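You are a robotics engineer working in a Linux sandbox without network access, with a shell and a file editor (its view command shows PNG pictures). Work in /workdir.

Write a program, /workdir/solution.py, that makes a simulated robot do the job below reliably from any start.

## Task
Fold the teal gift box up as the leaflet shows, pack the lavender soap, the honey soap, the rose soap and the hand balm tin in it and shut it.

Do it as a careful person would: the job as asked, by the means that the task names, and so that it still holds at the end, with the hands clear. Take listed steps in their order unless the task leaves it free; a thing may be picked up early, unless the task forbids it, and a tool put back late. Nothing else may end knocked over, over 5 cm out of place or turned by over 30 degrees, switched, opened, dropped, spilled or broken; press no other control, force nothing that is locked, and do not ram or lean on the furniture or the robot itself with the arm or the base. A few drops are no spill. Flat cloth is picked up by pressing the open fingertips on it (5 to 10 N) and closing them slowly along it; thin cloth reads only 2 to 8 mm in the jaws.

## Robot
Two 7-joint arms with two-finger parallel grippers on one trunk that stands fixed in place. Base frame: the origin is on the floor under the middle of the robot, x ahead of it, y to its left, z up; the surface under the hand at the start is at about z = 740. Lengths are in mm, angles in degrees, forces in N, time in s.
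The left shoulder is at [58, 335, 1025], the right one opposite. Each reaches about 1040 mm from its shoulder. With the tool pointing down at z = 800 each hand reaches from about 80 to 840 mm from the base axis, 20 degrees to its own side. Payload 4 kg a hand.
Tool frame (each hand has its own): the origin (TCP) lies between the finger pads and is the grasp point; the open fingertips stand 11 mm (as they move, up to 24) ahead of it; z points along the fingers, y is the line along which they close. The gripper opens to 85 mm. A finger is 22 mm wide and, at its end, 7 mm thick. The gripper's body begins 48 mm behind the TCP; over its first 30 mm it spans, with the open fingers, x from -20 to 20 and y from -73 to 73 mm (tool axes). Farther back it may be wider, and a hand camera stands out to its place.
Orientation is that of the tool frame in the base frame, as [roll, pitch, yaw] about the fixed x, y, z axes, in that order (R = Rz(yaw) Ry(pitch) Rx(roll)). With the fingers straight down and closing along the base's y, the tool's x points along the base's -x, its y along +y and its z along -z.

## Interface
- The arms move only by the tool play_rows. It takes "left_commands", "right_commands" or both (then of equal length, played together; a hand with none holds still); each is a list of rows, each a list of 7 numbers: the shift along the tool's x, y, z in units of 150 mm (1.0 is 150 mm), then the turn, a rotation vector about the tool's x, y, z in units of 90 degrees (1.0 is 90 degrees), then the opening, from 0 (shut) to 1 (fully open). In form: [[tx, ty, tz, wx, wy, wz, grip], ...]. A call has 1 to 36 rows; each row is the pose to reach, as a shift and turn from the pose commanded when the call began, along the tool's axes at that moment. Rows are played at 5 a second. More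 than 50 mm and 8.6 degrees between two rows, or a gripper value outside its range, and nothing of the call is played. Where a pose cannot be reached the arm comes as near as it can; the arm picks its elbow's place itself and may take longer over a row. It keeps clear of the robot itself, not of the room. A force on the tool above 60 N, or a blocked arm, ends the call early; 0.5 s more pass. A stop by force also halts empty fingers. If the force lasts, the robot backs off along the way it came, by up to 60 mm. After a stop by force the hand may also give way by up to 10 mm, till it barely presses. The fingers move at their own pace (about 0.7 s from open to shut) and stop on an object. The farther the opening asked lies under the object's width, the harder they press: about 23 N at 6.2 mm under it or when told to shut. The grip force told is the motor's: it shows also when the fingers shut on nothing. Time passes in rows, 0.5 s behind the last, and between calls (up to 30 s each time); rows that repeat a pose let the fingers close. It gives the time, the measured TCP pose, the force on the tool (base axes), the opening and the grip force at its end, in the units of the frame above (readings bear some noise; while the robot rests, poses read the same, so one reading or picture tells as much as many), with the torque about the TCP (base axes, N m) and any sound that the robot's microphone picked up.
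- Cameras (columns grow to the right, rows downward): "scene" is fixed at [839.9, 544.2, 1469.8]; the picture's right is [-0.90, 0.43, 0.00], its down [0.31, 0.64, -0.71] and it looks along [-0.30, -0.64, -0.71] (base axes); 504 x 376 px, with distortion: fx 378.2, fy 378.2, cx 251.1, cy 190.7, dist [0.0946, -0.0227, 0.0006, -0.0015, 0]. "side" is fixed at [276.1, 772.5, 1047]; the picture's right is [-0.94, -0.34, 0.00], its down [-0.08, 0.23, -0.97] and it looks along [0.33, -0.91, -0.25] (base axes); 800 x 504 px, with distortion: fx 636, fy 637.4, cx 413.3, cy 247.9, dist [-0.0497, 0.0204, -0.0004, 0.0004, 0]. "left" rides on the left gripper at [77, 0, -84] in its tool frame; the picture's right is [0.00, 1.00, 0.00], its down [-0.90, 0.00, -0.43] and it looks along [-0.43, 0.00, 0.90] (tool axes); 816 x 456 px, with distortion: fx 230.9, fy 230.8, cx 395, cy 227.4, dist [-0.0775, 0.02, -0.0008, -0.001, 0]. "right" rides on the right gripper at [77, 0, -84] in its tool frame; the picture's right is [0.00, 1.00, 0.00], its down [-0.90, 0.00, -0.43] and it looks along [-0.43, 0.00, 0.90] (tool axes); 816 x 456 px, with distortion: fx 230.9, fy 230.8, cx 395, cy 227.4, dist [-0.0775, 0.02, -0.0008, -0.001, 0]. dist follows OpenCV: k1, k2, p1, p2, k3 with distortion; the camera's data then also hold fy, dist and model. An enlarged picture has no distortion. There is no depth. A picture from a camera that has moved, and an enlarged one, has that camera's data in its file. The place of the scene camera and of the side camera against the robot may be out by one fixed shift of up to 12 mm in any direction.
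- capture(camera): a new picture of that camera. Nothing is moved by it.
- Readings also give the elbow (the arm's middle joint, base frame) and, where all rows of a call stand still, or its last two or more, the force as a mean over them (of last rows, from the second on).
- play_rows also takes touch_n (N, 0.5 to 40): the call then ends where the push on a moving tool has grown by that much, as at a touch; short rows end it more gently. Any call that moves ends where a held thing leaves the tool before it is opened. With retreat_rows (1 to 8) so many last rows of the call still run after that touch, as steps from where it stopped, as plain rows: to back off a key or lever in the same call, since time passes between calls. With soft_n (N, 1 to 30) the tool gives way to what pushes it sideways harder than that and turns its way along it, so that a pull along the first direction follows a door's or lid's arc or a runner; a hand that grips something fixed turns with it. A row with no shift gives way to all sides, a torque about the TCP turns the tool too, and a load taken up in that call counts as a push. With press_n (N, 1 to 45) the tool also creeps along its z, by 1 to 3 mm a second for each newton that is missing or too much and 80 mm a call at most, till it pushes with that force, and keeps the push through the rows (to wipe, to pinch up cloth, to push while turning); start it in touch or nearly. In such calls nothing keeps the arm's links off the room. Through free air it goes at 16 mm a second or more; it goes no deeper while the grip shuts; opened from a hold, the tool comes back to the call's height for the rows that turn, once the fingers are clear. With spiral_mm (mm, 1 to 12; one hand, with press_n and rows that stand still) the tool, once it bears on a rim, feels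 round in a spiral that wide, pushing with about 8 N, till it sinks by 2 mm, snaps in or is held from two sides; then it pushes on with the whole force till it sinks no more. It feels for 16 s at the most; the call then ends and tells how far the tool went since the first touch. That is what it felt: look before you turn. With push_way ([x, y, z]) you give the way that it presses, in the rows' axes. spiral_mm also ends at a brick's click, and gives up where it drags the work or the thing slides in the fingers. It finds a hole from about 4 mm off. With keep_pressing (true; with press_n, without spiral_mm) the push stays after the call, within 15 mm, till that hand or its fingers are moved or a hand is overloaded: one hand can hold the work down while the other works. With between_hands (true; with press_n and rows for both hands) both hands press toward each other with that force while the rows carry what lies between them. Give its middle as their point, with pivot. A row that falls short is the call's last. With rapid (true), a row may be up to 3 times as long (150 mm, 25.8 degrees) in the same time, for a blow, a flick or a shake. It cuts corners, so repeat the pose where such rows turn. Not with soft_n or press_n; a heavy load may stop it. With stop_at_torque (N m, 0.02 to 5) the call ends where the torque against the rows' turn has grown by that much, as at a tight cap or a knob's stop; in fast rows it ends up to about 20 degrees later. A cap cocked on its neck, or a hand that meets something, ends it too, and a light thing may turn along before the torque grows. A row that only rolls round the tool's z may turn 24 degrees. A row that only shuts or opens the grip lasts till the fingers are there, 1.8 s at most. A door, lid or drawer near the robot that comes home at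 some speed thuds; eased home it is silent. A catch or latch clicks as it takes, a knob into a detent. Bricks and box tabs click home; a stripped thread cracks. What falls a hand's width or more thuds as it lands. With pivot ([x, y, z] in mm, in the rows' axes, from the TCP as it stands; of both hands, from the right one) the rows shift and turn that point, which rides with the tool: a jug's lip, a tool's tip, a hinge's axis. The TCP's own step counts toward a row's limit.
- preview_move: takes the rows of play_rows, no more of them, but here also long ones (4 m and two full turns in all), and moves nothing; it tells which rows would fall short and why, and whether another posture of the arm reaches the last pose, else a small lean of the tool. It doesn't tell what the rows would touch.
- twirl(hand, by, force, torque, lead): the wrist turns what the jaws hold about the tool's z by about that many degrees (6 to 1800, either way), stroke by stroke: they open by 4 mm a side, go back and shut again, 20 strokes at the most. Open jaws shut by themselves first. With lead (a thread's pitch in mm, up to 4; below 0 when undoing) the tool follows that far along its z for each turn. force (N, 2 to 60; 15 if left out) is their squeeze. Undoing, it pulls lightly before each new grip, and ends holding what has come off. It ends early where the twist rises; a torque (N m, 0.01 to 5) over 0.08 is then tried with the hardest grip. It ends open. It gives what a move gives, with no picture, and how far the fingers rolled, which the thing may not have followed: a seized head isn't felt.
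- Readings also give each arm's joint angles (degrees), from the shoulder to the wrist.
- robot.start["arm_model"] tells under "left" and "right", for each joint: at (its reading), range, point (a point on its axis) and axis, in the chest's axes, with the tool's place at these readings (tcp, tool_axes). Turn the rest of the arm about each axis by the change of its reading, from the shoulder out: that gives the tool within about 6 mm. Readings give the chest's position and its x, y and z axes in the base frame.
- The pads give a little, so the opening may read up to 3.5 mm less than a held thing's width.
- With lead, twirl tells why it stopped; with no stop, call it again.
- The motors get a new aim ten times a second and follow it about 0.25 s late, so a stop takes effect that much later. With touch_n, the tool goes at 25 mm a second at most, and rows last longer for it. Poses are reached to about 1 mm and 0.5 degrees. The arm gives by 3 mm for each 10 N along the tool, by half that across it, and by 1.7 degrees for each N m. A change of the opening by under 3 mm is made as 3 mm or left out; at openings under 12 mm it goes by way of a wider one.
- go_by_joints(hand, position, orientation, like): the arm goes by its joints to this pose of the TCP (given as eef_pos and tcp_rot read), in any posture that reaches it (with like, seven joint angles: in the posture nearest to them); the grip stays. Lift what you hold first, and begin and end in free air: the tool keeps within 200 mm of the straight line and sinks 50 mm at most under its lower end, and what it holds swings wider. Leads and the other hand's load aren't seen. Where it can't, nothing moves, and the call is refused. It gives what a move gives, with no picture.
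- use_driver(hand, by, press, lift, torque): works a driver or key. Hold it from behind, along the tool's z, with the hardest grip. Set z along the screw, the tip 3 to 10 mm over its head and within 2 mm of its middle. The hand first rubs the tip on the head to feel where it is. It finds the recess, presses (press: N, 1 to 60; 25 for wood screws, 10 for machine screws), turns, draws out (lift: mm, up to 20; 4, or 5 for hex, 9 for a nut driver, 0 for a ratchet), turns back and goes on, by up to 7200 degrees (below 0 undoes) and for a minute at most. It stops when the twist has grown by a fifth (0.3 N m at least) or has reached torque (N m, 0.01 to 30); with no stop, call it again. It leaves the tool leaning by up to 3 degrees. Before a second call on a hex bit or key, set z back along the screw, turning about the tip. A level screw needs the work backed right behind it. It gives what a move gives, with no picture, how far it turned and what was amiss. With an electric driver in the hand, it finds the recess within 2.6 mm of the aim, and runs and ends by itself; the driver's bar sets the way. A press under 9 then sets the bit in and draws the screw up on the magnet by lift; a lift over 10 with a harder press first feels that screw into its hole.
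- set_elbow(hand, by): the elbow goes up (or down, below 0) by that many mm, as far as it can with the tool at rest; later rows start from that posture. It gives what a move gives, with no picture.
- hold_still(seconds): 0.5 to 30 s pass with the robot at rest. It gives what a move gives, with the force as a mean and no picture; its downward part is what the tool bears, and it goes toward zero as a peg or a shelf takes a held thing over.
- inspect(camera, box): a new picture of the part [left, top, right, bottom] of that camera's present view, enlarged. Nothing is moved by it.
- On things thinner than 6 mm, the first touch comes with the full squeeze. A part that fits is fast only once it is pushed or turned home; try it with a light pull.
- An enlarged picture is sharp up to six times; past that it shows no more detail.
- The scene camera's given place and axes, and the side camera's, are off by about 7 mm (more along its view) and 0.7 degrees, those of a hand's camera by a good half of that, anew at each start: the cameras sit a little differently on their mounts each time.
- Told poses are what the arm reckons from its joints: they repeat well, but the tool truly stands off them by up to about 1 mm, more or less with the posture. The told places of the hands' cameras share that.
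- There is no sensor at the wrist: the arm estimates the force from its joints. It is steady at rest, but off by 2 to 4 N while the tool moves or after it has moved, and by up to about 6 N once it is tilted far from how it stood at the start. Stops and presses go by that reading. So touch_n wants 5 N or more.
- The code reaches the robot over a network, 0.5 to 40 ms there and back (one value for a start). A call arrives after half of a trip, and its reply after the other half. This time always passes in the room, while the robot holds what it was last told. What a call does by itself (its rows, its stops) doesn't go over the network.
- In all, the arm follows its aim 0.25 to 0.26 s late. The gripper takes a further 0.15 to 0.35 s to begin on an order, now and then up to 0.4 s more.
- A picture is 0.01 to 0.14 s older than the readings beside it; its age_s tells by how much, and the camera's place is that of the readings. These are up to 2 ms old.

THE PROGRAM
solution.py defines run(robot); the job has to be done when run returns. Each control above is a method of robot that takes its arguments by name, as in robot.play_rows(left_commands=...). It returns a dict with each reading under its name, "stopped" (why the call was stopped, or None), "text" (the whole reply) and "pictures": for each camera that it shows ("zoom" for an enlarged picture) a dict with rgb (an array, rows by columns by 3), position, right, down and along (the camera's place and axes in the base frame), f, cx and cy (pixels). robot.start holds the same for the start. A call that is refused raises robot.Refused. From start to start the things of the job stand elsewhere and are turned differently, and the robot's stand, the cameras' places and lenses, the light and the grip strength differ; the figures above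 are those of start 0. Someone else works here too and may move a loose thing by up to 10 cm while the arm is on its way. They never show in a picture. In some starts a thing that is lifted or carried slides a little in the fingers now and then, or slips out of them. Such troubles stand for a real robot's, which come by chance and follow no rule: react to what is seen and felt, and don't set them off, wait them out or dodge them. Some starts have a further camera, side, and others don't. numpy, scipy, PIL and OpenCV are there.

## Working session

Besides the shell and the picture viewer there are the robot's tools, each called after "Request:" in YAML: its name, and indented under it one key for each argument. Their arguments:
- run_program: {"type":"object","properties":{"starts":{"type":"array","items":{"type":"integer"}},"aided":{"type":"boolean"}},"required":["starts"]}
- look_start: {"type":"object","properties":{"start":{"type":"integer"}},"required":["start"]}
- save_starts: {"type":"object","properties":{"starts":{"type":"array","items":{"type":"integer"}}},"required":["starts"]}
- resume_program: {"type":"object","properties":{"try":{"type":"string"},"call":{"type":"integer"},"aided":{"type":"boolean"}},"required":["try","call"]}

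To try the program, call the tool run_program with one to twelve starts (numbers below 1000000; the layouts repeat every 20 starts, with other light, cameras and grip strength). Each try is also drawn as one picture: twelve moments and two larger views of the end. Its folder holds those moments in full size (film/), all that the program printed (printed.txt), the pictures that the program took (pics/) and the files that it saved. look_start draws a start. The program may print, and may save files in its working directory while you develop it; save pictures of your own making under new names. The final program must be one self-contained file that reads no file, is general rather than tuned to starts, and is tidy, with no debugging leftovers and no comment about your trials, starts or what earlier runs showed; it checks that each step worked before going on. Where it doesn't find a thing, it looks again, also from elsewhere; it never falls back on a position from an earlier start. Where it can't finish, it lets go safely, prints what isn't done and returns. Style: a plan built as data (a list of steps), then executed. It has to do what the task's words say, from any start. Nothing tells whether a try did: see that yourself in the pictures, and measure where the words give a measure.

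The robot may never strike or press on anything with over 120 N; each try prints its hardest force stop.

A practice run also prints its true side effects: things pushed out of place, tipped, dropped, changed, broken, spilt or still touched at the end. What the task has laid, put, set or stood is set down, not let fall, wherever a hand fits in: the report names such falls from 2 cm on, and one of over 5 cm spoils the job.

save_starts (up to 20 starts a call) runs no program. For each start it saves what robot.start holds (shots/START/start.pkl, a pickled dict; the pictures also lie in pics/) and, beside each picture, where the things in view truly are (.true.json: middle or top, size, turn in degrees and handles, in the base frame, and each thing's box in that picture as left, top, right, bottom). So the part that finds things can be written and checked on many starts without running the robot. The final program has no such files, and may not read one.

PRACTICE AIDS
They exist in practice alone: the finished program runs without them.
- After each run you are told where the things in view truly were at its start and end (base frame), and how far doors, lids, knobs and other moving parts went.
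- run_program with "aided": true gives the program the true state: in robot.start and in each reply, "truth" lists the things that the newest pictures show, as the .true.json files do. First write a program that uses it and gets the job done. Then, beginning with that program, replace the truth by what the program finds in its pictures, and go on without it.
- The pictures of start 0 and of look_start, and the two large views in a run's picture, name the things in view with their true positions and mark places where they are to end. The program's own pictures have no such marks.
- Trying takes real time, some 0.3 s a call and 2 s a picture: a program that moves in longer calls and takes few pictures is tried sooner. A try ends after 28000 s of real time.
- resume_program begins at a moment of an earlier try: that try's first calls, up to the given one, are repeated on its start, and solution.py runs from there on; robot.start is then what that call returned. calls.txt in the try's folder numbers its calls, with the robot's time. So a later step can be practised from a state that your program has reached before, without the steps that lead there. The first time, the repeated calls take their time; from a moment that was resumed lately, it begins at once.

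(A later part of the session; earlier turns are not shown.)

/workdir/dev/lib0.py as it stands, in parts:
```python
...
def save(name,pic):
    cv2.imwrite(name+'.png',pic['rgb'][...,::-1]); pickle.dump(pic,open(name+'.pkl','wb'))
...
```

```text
truly, at the start (base frame, mm): teal gift box middle [429.0, -27.0, 741.0], turned -11.0 degrees; lavender soap middle [302.0, 227.0, 750.0], turned -72.0 degrees; teal gift box inside top [429.0, -26.0, 743.0], turned -11.0 degrees; honey soap middle [542.0, 274.0, 750.0], turned 23.0 degrees; rose soap middle [351.0, -457.0, 750.0], turned -2.0 degrees; hand balm tin middle [280.0, -267.0, 749.0], turned 70.0 degrees; teal gift box right lid wing middle [575.0, 127.0, 741.0], turned to 0.0 degrees (shut 90.0, open 0.0); teal gift box lid middle [462.0, 146.0, 741.0], turned to -0.0 degrees (shut 90.0, open 0.0); teal gift box lid flap middle [476.0, 225.0, 741.0], turned to 0.0 degrees (shut 90.0, open 0.0); teal gift box back wall middle [446.0, 62.0, 741.0], turned to -0.0 degrees (shut 90.0, open 0.0); teal gift box right back ear middle [569.0, 38.0, 741.0], turned to 0.0 degrees (shut 90.0, open 0.0); teal gift box right front ear middle [535.0, -141.0, 741.0], turned to -0.0 degrees (shut 90.0, open 0.0); teal gift box inner wall middle [402.0, -170.0, 741.0], turned to -0.0 degrees (shut 90.0, open 0.0); teal gift box wall top middle [407.0, -144.0, 741.0], turned to -0.0 degrees (shut 90.0, open 0.0); teal gift box left lid wing middle [349.0, 170.0, 741.0], turned to 0.0 degrees (shut 90.0, open 0.0); teal gift box right side middle [553.0, -51.0, 741.0], turned to 0.0 degrees (shut 90.0, open 0.0)
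truly, at the end (base frame, mm): teal gift box middle [446.0, -31.0, 741.0], turned -1.0 degrees; lavender soap middle [404.0, -1.0, 753.0], turned 179.0 degrees; teal gift box inside top [446.0, -29.0, 743.0], turned -1.0 degrees; honey soap middle [491.0, -2.0, 753.0], turned -1.0 degrees; rose soap middle [402.0, -54.0, 753.0], turned -1.0 degrees; hand balm tin middle [490.0, -56.0, 752.0], turned 69.0 degrees; teal gift box lid middle [446.0, -24.0, 789.0], turned to 92.6 degrees (shut 90.0, open 0.0); teal gift box back wall middle [447.0, 37.0, 766.0], turned to 87.3 degrees (shut 90.0, open 0.0); teal gift box wall top middle [445.0, -94.0, 790.0], turned to 89.5 degrees (shut 90.0, open 0.0); teal gift box right back ear middle [522.0, 32.0, 766.0], turned to 89.4 degrees (shut 90.0, open 0.0); teal gift box left back ear middle [372.0, 34.0, 766.0], turned to 89.4 degrees (shut 90.0, open 0.0); teal gift box front wall middle [445.0, -98.0, 766.0], turned to 89.4 degrees (shut 90.0, open 0.0); teal gift box lid flap middle [445.0, -86.0, 770.0], turned to 86.9 degrees (shut 90.0, open 0.0); teal gift box inner wall middle [445.0, -90.0, 766.0], turned to 89.7 degrees (shut 90.0, open 0.0); teal gift box right lid wing middle [543.0, -27.0, 772.0], turned to 88.8 degrees (shut 90.0, open 0.0); teal gift box left lid wing middle [349.0, -25.0, 772.0], turned to 89.1 degrees (shut 90.0, open 0.0)
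truly, parts that move: teal gift box right lid wing turns from 90 (shut) to 0 (open) degrees: 0 at the start, 0 to 153 on the way, 88.8 at the end; teal gift box lid turns from 90 (shut) to 0 (open) degrees: -0 at the start, -0.5 to 92.6 on the way, 92.6 at the end; teal gift box lid flap turns from 90 (shut) to 0 (open) degrees: 0 at the start, 0 to 106.9 on the way, 86.9 at the end; teal gift box back wall turns from 90 (shut) to 0 (open) degrees: -0 at the start, -0.1 to 90.5 on the way, 87.3 at the end; teal gift box right back ear turns from 90 (shut) to 0 (open) degrees: 0 at the start, -27.9 to 146.6 on the way, 89.4 at the end; teal gift box right front ear turns from 90 (shut) to 0 (open) degrees: -0 at the start, -27.9 to 140.7 on the way, 89.6 at the end; teal gift box inner wall turns from 90 (shut) to 0 (open) degrees: -0 at the start, -0 to 109.7 on the way, 89.7 at the end; teal gift box wall top turns from 90 (shut) to 0 (open) degrees: -0 at the start, -0 to 97.4 on the way, 89.5 at the end
Could not make room for the box: the honey soap is not in the fingers.
Done: the box is folded, packed and shut.

start 1292: the program ran to its end; ended at 752 s after 407 calls; force stops 0; side effects: none; picture: runs/082_start1292/film.png
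truly, at the start (base frame, mm): teal gift box middle [561.0, 47.0, 741.0], turned -37.0 degrees; lavender soap middle [407.0, 320.0, 750.0], turned 152.0 degrees; teal gift box inside top [562.0, 48.0, 743.0], turned -37.0 degrees; honey soap middle [521.0, 372.0, 750.0], turned 141.0 degrees; rose soap middle [448.0, -347.0, 750.0], turned 158.0 degrees; hand balm tin middle [571.0, -295.0, 749.0], turned -21.0 degrees; teal gift box left back ear middle [514.0, 194.0, 741.0], turned to 0.0 degrees (shut 90.0, open 0.0); teal gift box left lid wing middle [576.0, 259.0, 741.0], turned to 0.0 degrees (shut 90.0, open 0.0); teal gift box left side middle [460.0, 122.0, 741.0], turned to 0.0 degrees (shut 90.0, open 0.0); teal gift box inner wall middle [475.0, -70.0, 741.0], turned to -0.0 degrees (shut 90.0, open 0.0); teal gift box back wall middle [615.0, 120.0, 741.0], turned to -0.0 degrees (shut 90.0, open 0.0); teal gift box wall top middle [491.0, -48.0, 741.0], turned to -0.0 degrees (shut 90.0, open 0.0); teal gift box lid middle [666.0, 188.0, 741.0], turned to -0.0 degrees (shut 90.0, open 0.0); teal gift box front wall middle [507.0, -26.0, 741.0], turned to -0.0 degrees (shut 90.0, open 0.0); teal gift box left front ear middle [405.0, 48.0, 741.0], turned to -0.0 degrees (shut 90.0, open 0.0); teal gift box right front ear middle [607.0, -102.0, 741.0], turned to -0.0 degrees (shut 90.0, open 0.0)
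truly, at the end (base frame, mm): teal gift box middle [516.0, -31.0, 741.0], turned -1.0 degrees; lavender soap middle [474.0, 0.0, 753.0], turned 178.0 degrees; teal gift box inside top [516.0, -29.0, 743.0], turned -1.0 degrees; honey soap middle [562.0, -3.0, 753.0], turned 179.0 degrees; rose soap middle [472.0, -53.0, 753.0], turned 179.0 degrees; hand balm tin middle [560.0, -55.0, 752.0], turned -23.0 degrees; teal gift box lid middle [516.0, -24.0, 789.0], turned to 93.3 degrees (shut 90.0, open 0.0); teal gift box back wall middle [518.0, 37.0, 766.0], turned to 87.4 degrees (shut 90.0, open 0.0); teal gift box wall top middle [515.0, -94.0, 790.0], turned to 89.5 degrees (shut 90.0, open 0.0); teal gift box right back ear middle [592.0, 31.0, 766.0], turned to 89.4 degrees (shut 90.0, open 0.0); teal gift box left back ear middle [443.0, 35.0, 766.0], turned to 89.4 degrees (shut 90.0, open 0.0); teal gift box front wall middle [515.0, -97.0, 766.0], turned to 89.4 degrees (shut 90.0, open 0.0); teal gift box inner wall middle [515.0, -90.0, 766.0], turned to 89.7 degrees (shut 90.0, open 0.0); teal gift box lid flap middle [515.0, -86.0, 768.0], turned to 86.4 degrees (shut 90.0, open 0.0); teal gift box right lid wing middle [613.0, -29.0, 771.0], turned to 89.8 degrees (shut 90.0, open 0.0); teal gift box left lid wing middle [419.0, -24.0, 771.0], turned to 89.7 degrees (shut 90.0, open 0.0)
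truly, parts that move: teal gift box left back ear turns from 90 (shut) to 0 (open) degrees: 0 at the start, -34.2 to 147.6 on the way, 89.4 at the end; teal gift box left lid wing turns from 90 (shut) to 0 (open) degrees: 0 at the start, 0 to 154.7 on the way, 89.7 at the end; teal gift box left side turns from 90 (shut) to 0 (open) degrees: 0 at the start, 0 to 148.3 on the way, 89.6 at the end; teal gift box inner wall turns from 90 (shut) to 0 (open) degrees: -0 at the start, -1.1 to 109.7 on the way, 89.7 at the end; teal gift box back wall turns from 90 (shut) to 0 (open) degrees: -0 at the start, -0.1 to 90.5 on the way, 87.4 at the end; teal gift box wall top turns from 90 (shut) to 0 (open) degrees: -0 at the start, -0 to 97.8 on the way, 89.5 at the end; teal gift box lid turns from 90 (shut) to 0 (open) degrees: -0 at the start, -0.4 to 93.3 on the way, 93.3 at the end; teal gift box front wall turns from 90 (shut) to 0 (open) degrees: -0 at the start, -0 to 92.6 on the way, 89.4 at the end
Could not make room for the box: a move was cut short: stopped in row 1 (left hand): the held thing left the tool; the commanded pose is now the measured one.
Done: the box is folded, packed and shut.

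start 1301: the program ran to its end; ended at 736 s after 381 calls; force stops 0; side effects: none; picture: runs/082_start1301/film.png
truly, at the start (base frame, mm): teal gift box middle [619.0, -95.0, 741.0], turned 6.0 degrees; lavender soap middle [464.0, 315.0, 750.0], turned -11.0 degrees; teal gift box inside top [619.0, -94.0, 743.0], turned 6.0 degrees; honey soap middle [742.0, 319.0, 750.0], turned -150.0 degrees; rose soap middle [586.0, -377.0, 750.0], turned -81.0 degrees; hand balm tin middle [787.0, -363.0, 749.0], turned 134.0 degrees; teal gift box lid flap middle [594.0, 161.0, 741.0], turned to 0.0 degrees (shut 90.0, open 0.0); teal gift box left lid wing middle [487.0, 72.0, 741.0], turned to 0.0 degrees (shut 90.0, open 0.0); teal gift box lid middle [602.0, 80.0, 741.0], turned to -0.0 degrees (shut 90.0, open 0.0); teal gift box left back ear middle [486.0, -18.0, 741.0], turned to 0.0 degrees (shut 90.0, open 0.0); teal gift box left front ear middle [503.0, -200.0, 741.0], turned to -0.0 degrees (shut 90.0, open 0.0); teal gift box back wall middle [610.0, -5.0, 741.0], turned to -0.0 degrees (shut 90.0, open 0.0); teal gift box right lid wing middle [716.0, 94.0, 741.0], turned to 0.0 degrees (shut 90.0, open 0.0); teal gift box left side middle [494.0, -108.0, 741.0], turned to 0.0 degrees (shut 90.0, open 0.0); teal gift box wall top middle [631.0, -213.0, 741.0], turned to -0.0 degrees (shut 90.0, open 0.0); teal gift box front wall middle [628.0, -186.0, 741.0], turned to -0.0 degrees (shut 90.0, open 0.0)
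truly, at the end (base frame, mm): teal gift box middle [521.0, -32.0, 741.0], turned 1.0 degrees; lavender soap middle [477.0, -2.0, 753.0], turned 0.0 degrees; teal gift box inside top [521.0, -30.0, 743.0], turned 1.0 degrees; honey soap middle [565.0, -1.0, 753.0], turned -179.0 degrees; rose soap middle [477.0, -55.0, 753.0], turned 1.0 degrees; hand balm tin middle [566.0, -56.0, 752.0], turned -105.0 degrees; teal gift box lid middle [521.0, -25.0, 788.0], turned to 94.1 degrees (shut 90.0, open 0.0); teal gift box back wall middle [520.0, 36.0, 766.0], turned to 87.5 degrees (shut 90.0, open 0.0); teal gift box left back ear middle [446.0, 30.0, 766.0], turned to 89.4 degrees (shut 90.0, open 0.0); teal gift box right back ear middle [595.0, 33.0, 766.0], turned to 89.4 degrees (shut 90.0, open 0.0); teal gift box wall top middle [522.0, -96.0, 790.0], turned to 87.4 degrees (shut 90.0, open 0.0); teal gift box front wall middle [522.0, -99.0, 766.0], turned to 89.4 degrees (shut 90.0, open 0.0); teal gift box left lid wing middle [424.0, -29.0, 770.0], turned to 88.4 degrees (shut 90.0, open 0.0); teal gift box inner wall middle [522.0, -92.0, 766.0], turned to 91.8 degrees (shut 90.0, open 0.0); teal gift box right lid wing middle [618.0, -26.0, 770.0], turned to 89.4 degrees (shut 90.0, open 0.0); teal gift box lid flap middle [522.0, -87.0, 767.0], turned to 85.6 degrees (shut 90.0, open 0.0)
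truly, parts that move: teal gift box lid flap turns from 90 (shut) to 0 (open) degrees: 0 at the start, 0 to 104 on the way, 85.6 at the end; teal gift box left lid wing turns from 90 (shut) to 0 (open) degrees: 0 at the start, 0 to 152.8 on the way, 88.4 at the end; teal gift box lid turns from 90 (shut) to 0 (open) degrees: -0 at the start, -0.4 to 94.1 on the way, 94.1 at the end; teal gift box left back ear turns from 90 (shut) to 0 (open) degrees: 0 at the start, -29.7 to 145.3 on the way, 89.4 at the end; teal gift box left front ear turns from 90 (shut) to 0 (open) degrees: -0 at the start, -29.7 to 139.4 on the way, 89.6 at the end; teal gift box back wall turns from 90 (shut) to 0 (open) degrees: -0 at the start, -0.1 to 90.5 on the way, 87.5 at the end; teal gift box right lid wing turns from 90 (shut) to 0 (open) degrees: 0 at the start, 0 to 154.5 on the way, 89.4 at the end; teal gift box left side turns from 90 (shut) to 0 (open) degrees: 0 at the start, 0 to 146.8 on the way, 89.1 at the end
Done: the box is folded, packed and shut.

start 1324: the program ran to its end; ended at 785 s after 414 calls; force stops 0; side effects: none; picture: runs/082_start1324/film.png
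truly, at the start (base frame, mm): teal gift box middle [538.0, 34.0, 741.0], turned -23.0 degrees; lavender soap middle [438.0, 329.0, 750.0], turned -137.0 degrees; teal gift box inside top [539.0, 36.0, 743.0], turned -23.0 degrees; honey soap middle [677.0, 379.0, 750.0], turned -11.0 degrees; rose soap middle [469.0, -200.0, 750.0], turned 95.0 degrees; hand balm tin middle [611.0, -381.0, 749.0], turned -115.0 degrees; teal gift box left lid wing middle [502.0, 244.0, 741.0], turned to 0.0 degrees (shut 90.0, open 0.0); teal gift box left back ear middle [458.0, 166.0, 741.0], turned to 0.0 degrees (shut 90.0, open 0.0); teal gift box lid middle [607.0, 196.0, 741.0], turned to -0.0 degrees (shut 90.0, open 0.0); teal gift box back wall middle [574.0, 118.0, 741.0], turned to -0.0 degrees (shut 90.0, open 0.0); teal gift box lid flap middle [638.0, 271.0, 741.0], turned to 0.0 degrees (shut 90.0, open 0.0); teal gift box left side middle [423.0, 83.0, 741.0], turned to 0.0 degrees (shut 90.0, open 0.0); teal gift box inner wall middle [482.0, -100.0, 741.0], turned to -0.0 degrees (shut 90.0, open 0.0); teal gift box wall top middle [493.0, -75.0, 741.0], turned to -0.0 degrees (shut 90.0, open 0.0); teal gift box right lid wing middle [714.0, 154.0, 741.0], turned to 0.0 degrees (shut 90.0, open 0.0); teal gift box front wall middle [503.0, -50.0, 741.0], turned to -0.0 degrees (shut 90.0, open 0.0)
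truly, at the end (base frame, mm): teal gift box middle [483.0, -28.0, 741.0], turned 0.0 degrees; lavender soap middle [439.0, 0.0, 753.0], turned 180.0 degrees; teal gift box inside top [483.0, -26.0, 743.0], turned 0.0 degrees; honey soap middle [527.0, 2.0, 753.0], turned 0.0 degrees; rose soap middle [439.0, -52.0, 753.0], turned 180.0 degrees; hand balm tin middle [527.0, -51.0, 752.0], turned -114.0 degrees; teal gift box lid middle [483.0, -21.0, 789.0], turned to 93.2 degrees (shut 90.0, open 0.0); teal gift box back wall middle [482.0, 40.0, 766.0], turned to 87.4 degrees (shut 90.0, open 0.0); teal gift box wall top middle [483.0, -91.0, 790.0], turned to 89.6 degrees (shut 90.0, open 0.0); teal gift box left back ear middle [408.0, 36.0, 766.0], turned to 89.4 degrees (shut 90.0, open 0.0); teal gift box right back ear middle [557.0, 36.0, 766.0], turned to 89.4 degrees (shut 90.0, open 0.0); teal gift box front wall middle [483.0, -95.0, 766.0], turned to 89.4 degrees (shut 90.0, open 0.0); teal gift box lid flap middle [483.0, -83.0, 769.0], turned to 86.5 degrees (shut 90.0, open 0.0); teal gift box inner wall middle [483.0, -87.0, 766.0], turned to 89.6 degrees (shut 90.0, open 0.0); teal gift box left lid wing middle [385.0, -24.0, 771.0], turned to 88.5 degrees (shut 90.0, open 0.0); teal gift box right lid wing middle [580.0, -23.0, 771.0], turned to 88.8 degrees (shut 90.0, open 0.0)
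truly, parts that move: teal gift box left lid wing turns from 90 (shut) to 0 (open) degrees: 0 at the start, 0 to 152.5 on the way, 88.5 at the end; teal gift box left back ear turns from 90 (shut) to 0 (open) degrees: 0 at the start, -35.9 to 144.1 on the way, 89.4 at the end; teal gift box lid turns from 90 (shut) to 0 (open) degrees: -0 at the start, -0.4 to 93.2 on the way, 93.2 at the end; teal gift box back wall turns from 90 (shut) to 0 (open) degrees: -0 at the start, -0.1 to 90.5 on the way, 87.4 at the end; teal gift box lid flap turns from 90 (shut) to 0 (open) degrees: 0 at the start, 0 to 103.9 on the way, 86.5 at the end; teal gift box left side turns from 90 (shut) to 0 (open) degrees: 0 at the start, 0 to 148.7 on the way, 89.2 at the end; teal gift box inner wall turns from 90 (shut) to 0 (open) degrees: -0 at the start, -0.1 to 109.1 on the way, 89.6 at the end; teal gift box wall top turns from 90 (shut) to 0 (open) degrees: -0 at the start, -0 to 98.2 on the way, 89.6 at the end
Could not make room for the box: the lavender soap is not in the fingers.
Done: the box is folded, packed and shut.
```

```bash
cd /workdir && md5sum solution.py dev/solution_082.py && python -m py_compile solution.py && wc -l solution.py && ls -d runs/082* && ls runs/082_start1324
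```

```text
5ff1951502fa6d3dff77a104ff0cafd7  solution.py
5ff1951502fa6d3dff77a104ff0cafd7  dev/solution_082.py
1460 solution.py
runs/082_start1102
runs/082_start1120
runs/082_start1145
runs/082_start1168
runs/082_start1189
runs/082_start1214
runs/082_start1239
runs/082_start1243
runs/082_start1266
runs/082_start1292
runs/082_start1301
runs/082_start1324
calls.txt
film
film.png
pics
printed.txt
solution.py
```

View /workdir/runs/082_start1324/film.png

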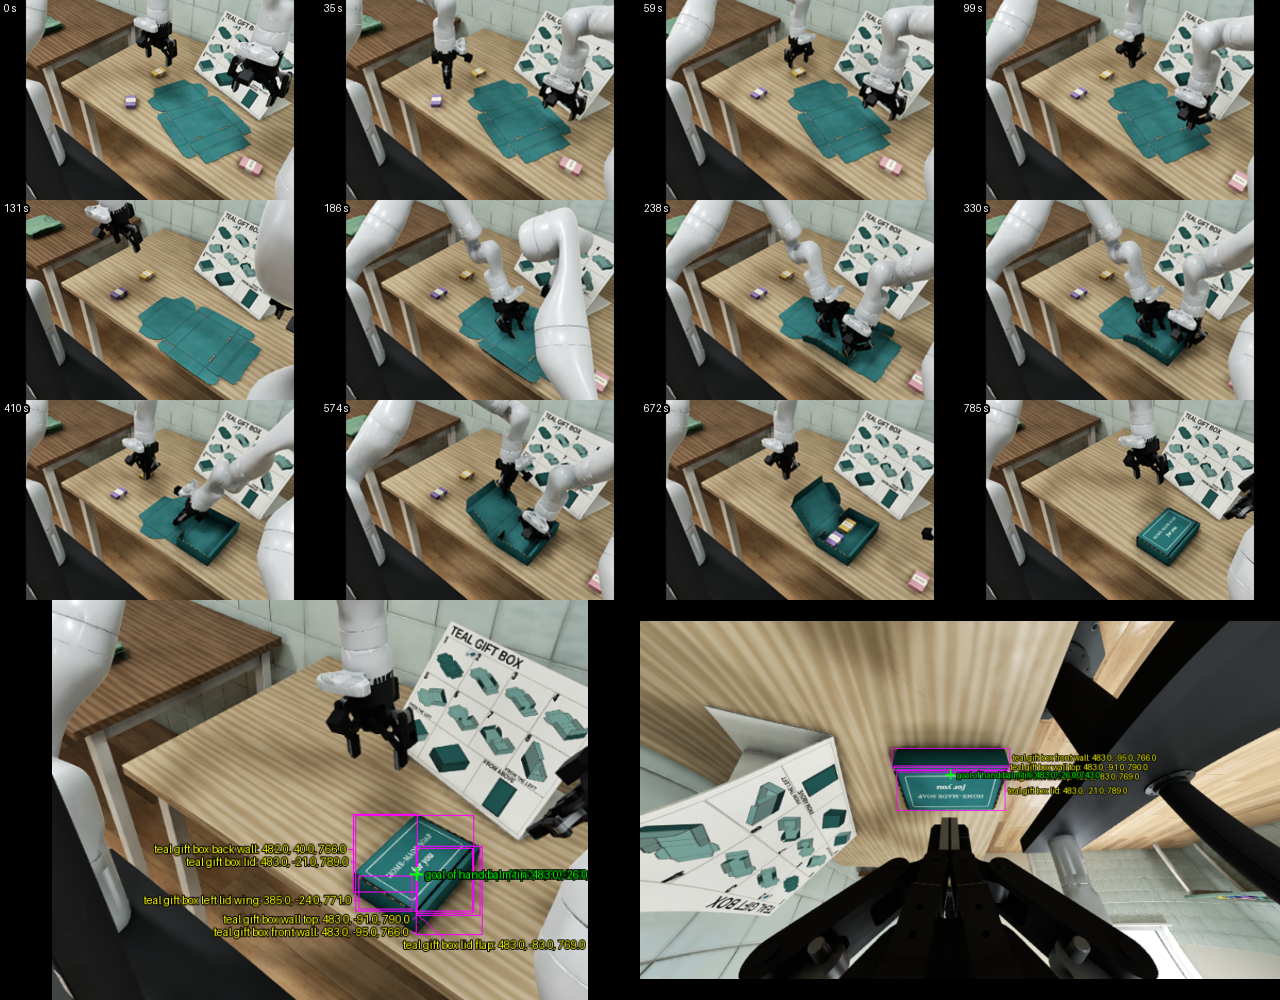

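```bash
cd /workdir && for d in runs/082_*; do echo "== $d $(md5sum < $d/solution.py | cut -c1-8)"; cat $d/printed.txt | tail -n 12; done
python - <<'E'
from PIL import Image
import glob
ds=sorted(glob.glob('/workdir/runs/082_*'))
W=Image.new('RGB',(640*3,400*4))
for i,d in enumerate(ds):
    im=Image.open(d+'/film.png').convert('RGB')
    W.paste(im.crop((0,600,640,1000)),((i%3)*640,(i//3)*400))
W.save('/workdir/dev/ends_082.png')
E
```

```text
== runs/082_start1102 5ff19515
Could not pack the lavender soap: a move was cut short: stopped in row 6 (left hand): the held thing left the tool; the commanded pose is now the measured one.
Could not pack the lavender soap: a move was cut short: stopped in row 3 (left hand): the held thing left the tool; the commanded pose is now the measured one.
Done: the box is folded, packed and shut.
== runs/082_start1120 5ff19515
Could not make room for the box: the lavender soap is not in the fingers.
Done: the box is folded, packed and shut.
== runs/082_start1145 5ff19515
Done: the box is folded, packed and shut.
== runs/082_start1168 5ff19515
Done: the box is folded, packed and shut.
== runs/082_start1189 5ff19515
Could not make room for the box: the lavender soap is not in the fingers.
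Done: the box is folded, packed and shut.
== runs/082_start1214 5ff19515
Done: the box is folded, packed and shut.
== runs/082_start1239 5ff19515
Done: the box is folded, packed and shut.
== runs/082_start1243 5ff19515
Could not pack the hand balm tin: a move was cut short: stopped in row 5 (right hand): the held thing left the tool; the commanded pose is now the measured one.
Done: the box is folded, packed and shut.
== runs/082_start1266 5ff19515
Could not make room for the box: the honey soap is not in the fingers.
Done: the box is folded, packed and shut.
== runs/082_start1292 5ff19515
Could not make room for the box: a move was cut short: stopped in row 1 (left hand): the held thing left the tool; the commanded pose is now the measured one.
Done: the box is folded, packed and shut.
== runs/082_start1301 5ff19515
Done: the box is folded, packed and shut.
== runs/082_start1324 5ff19515
Could not make room for the box: the lavender soap is not in the fingers.
Done: the box is folded, packed and shut.
```

View /workdir/dev/ends_082.png

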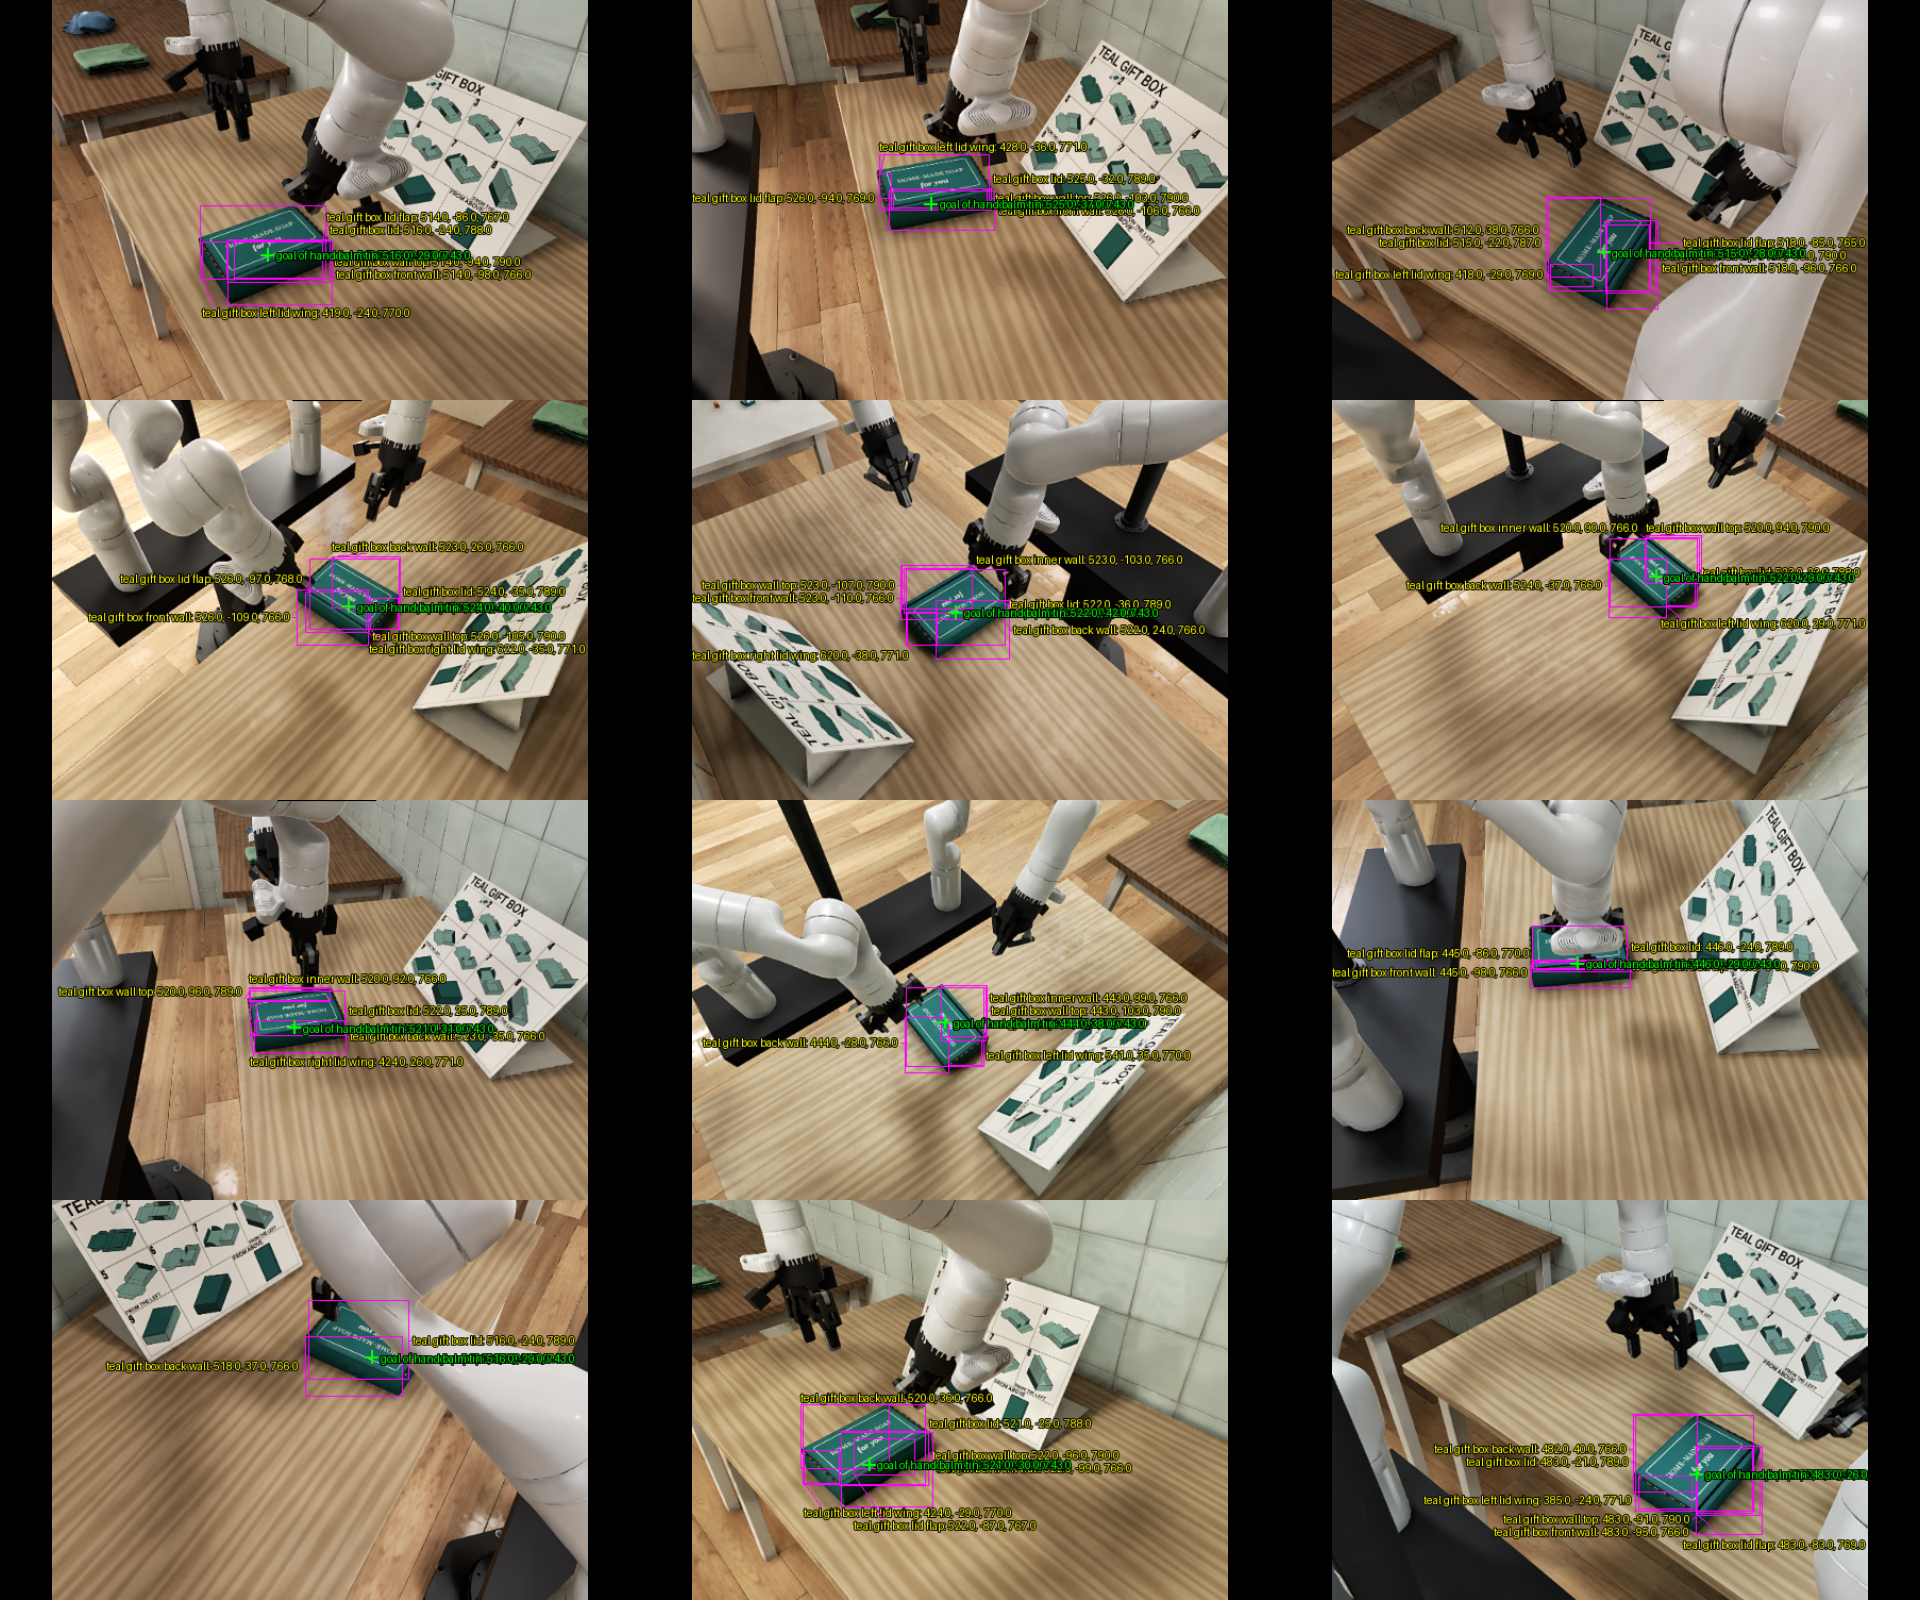

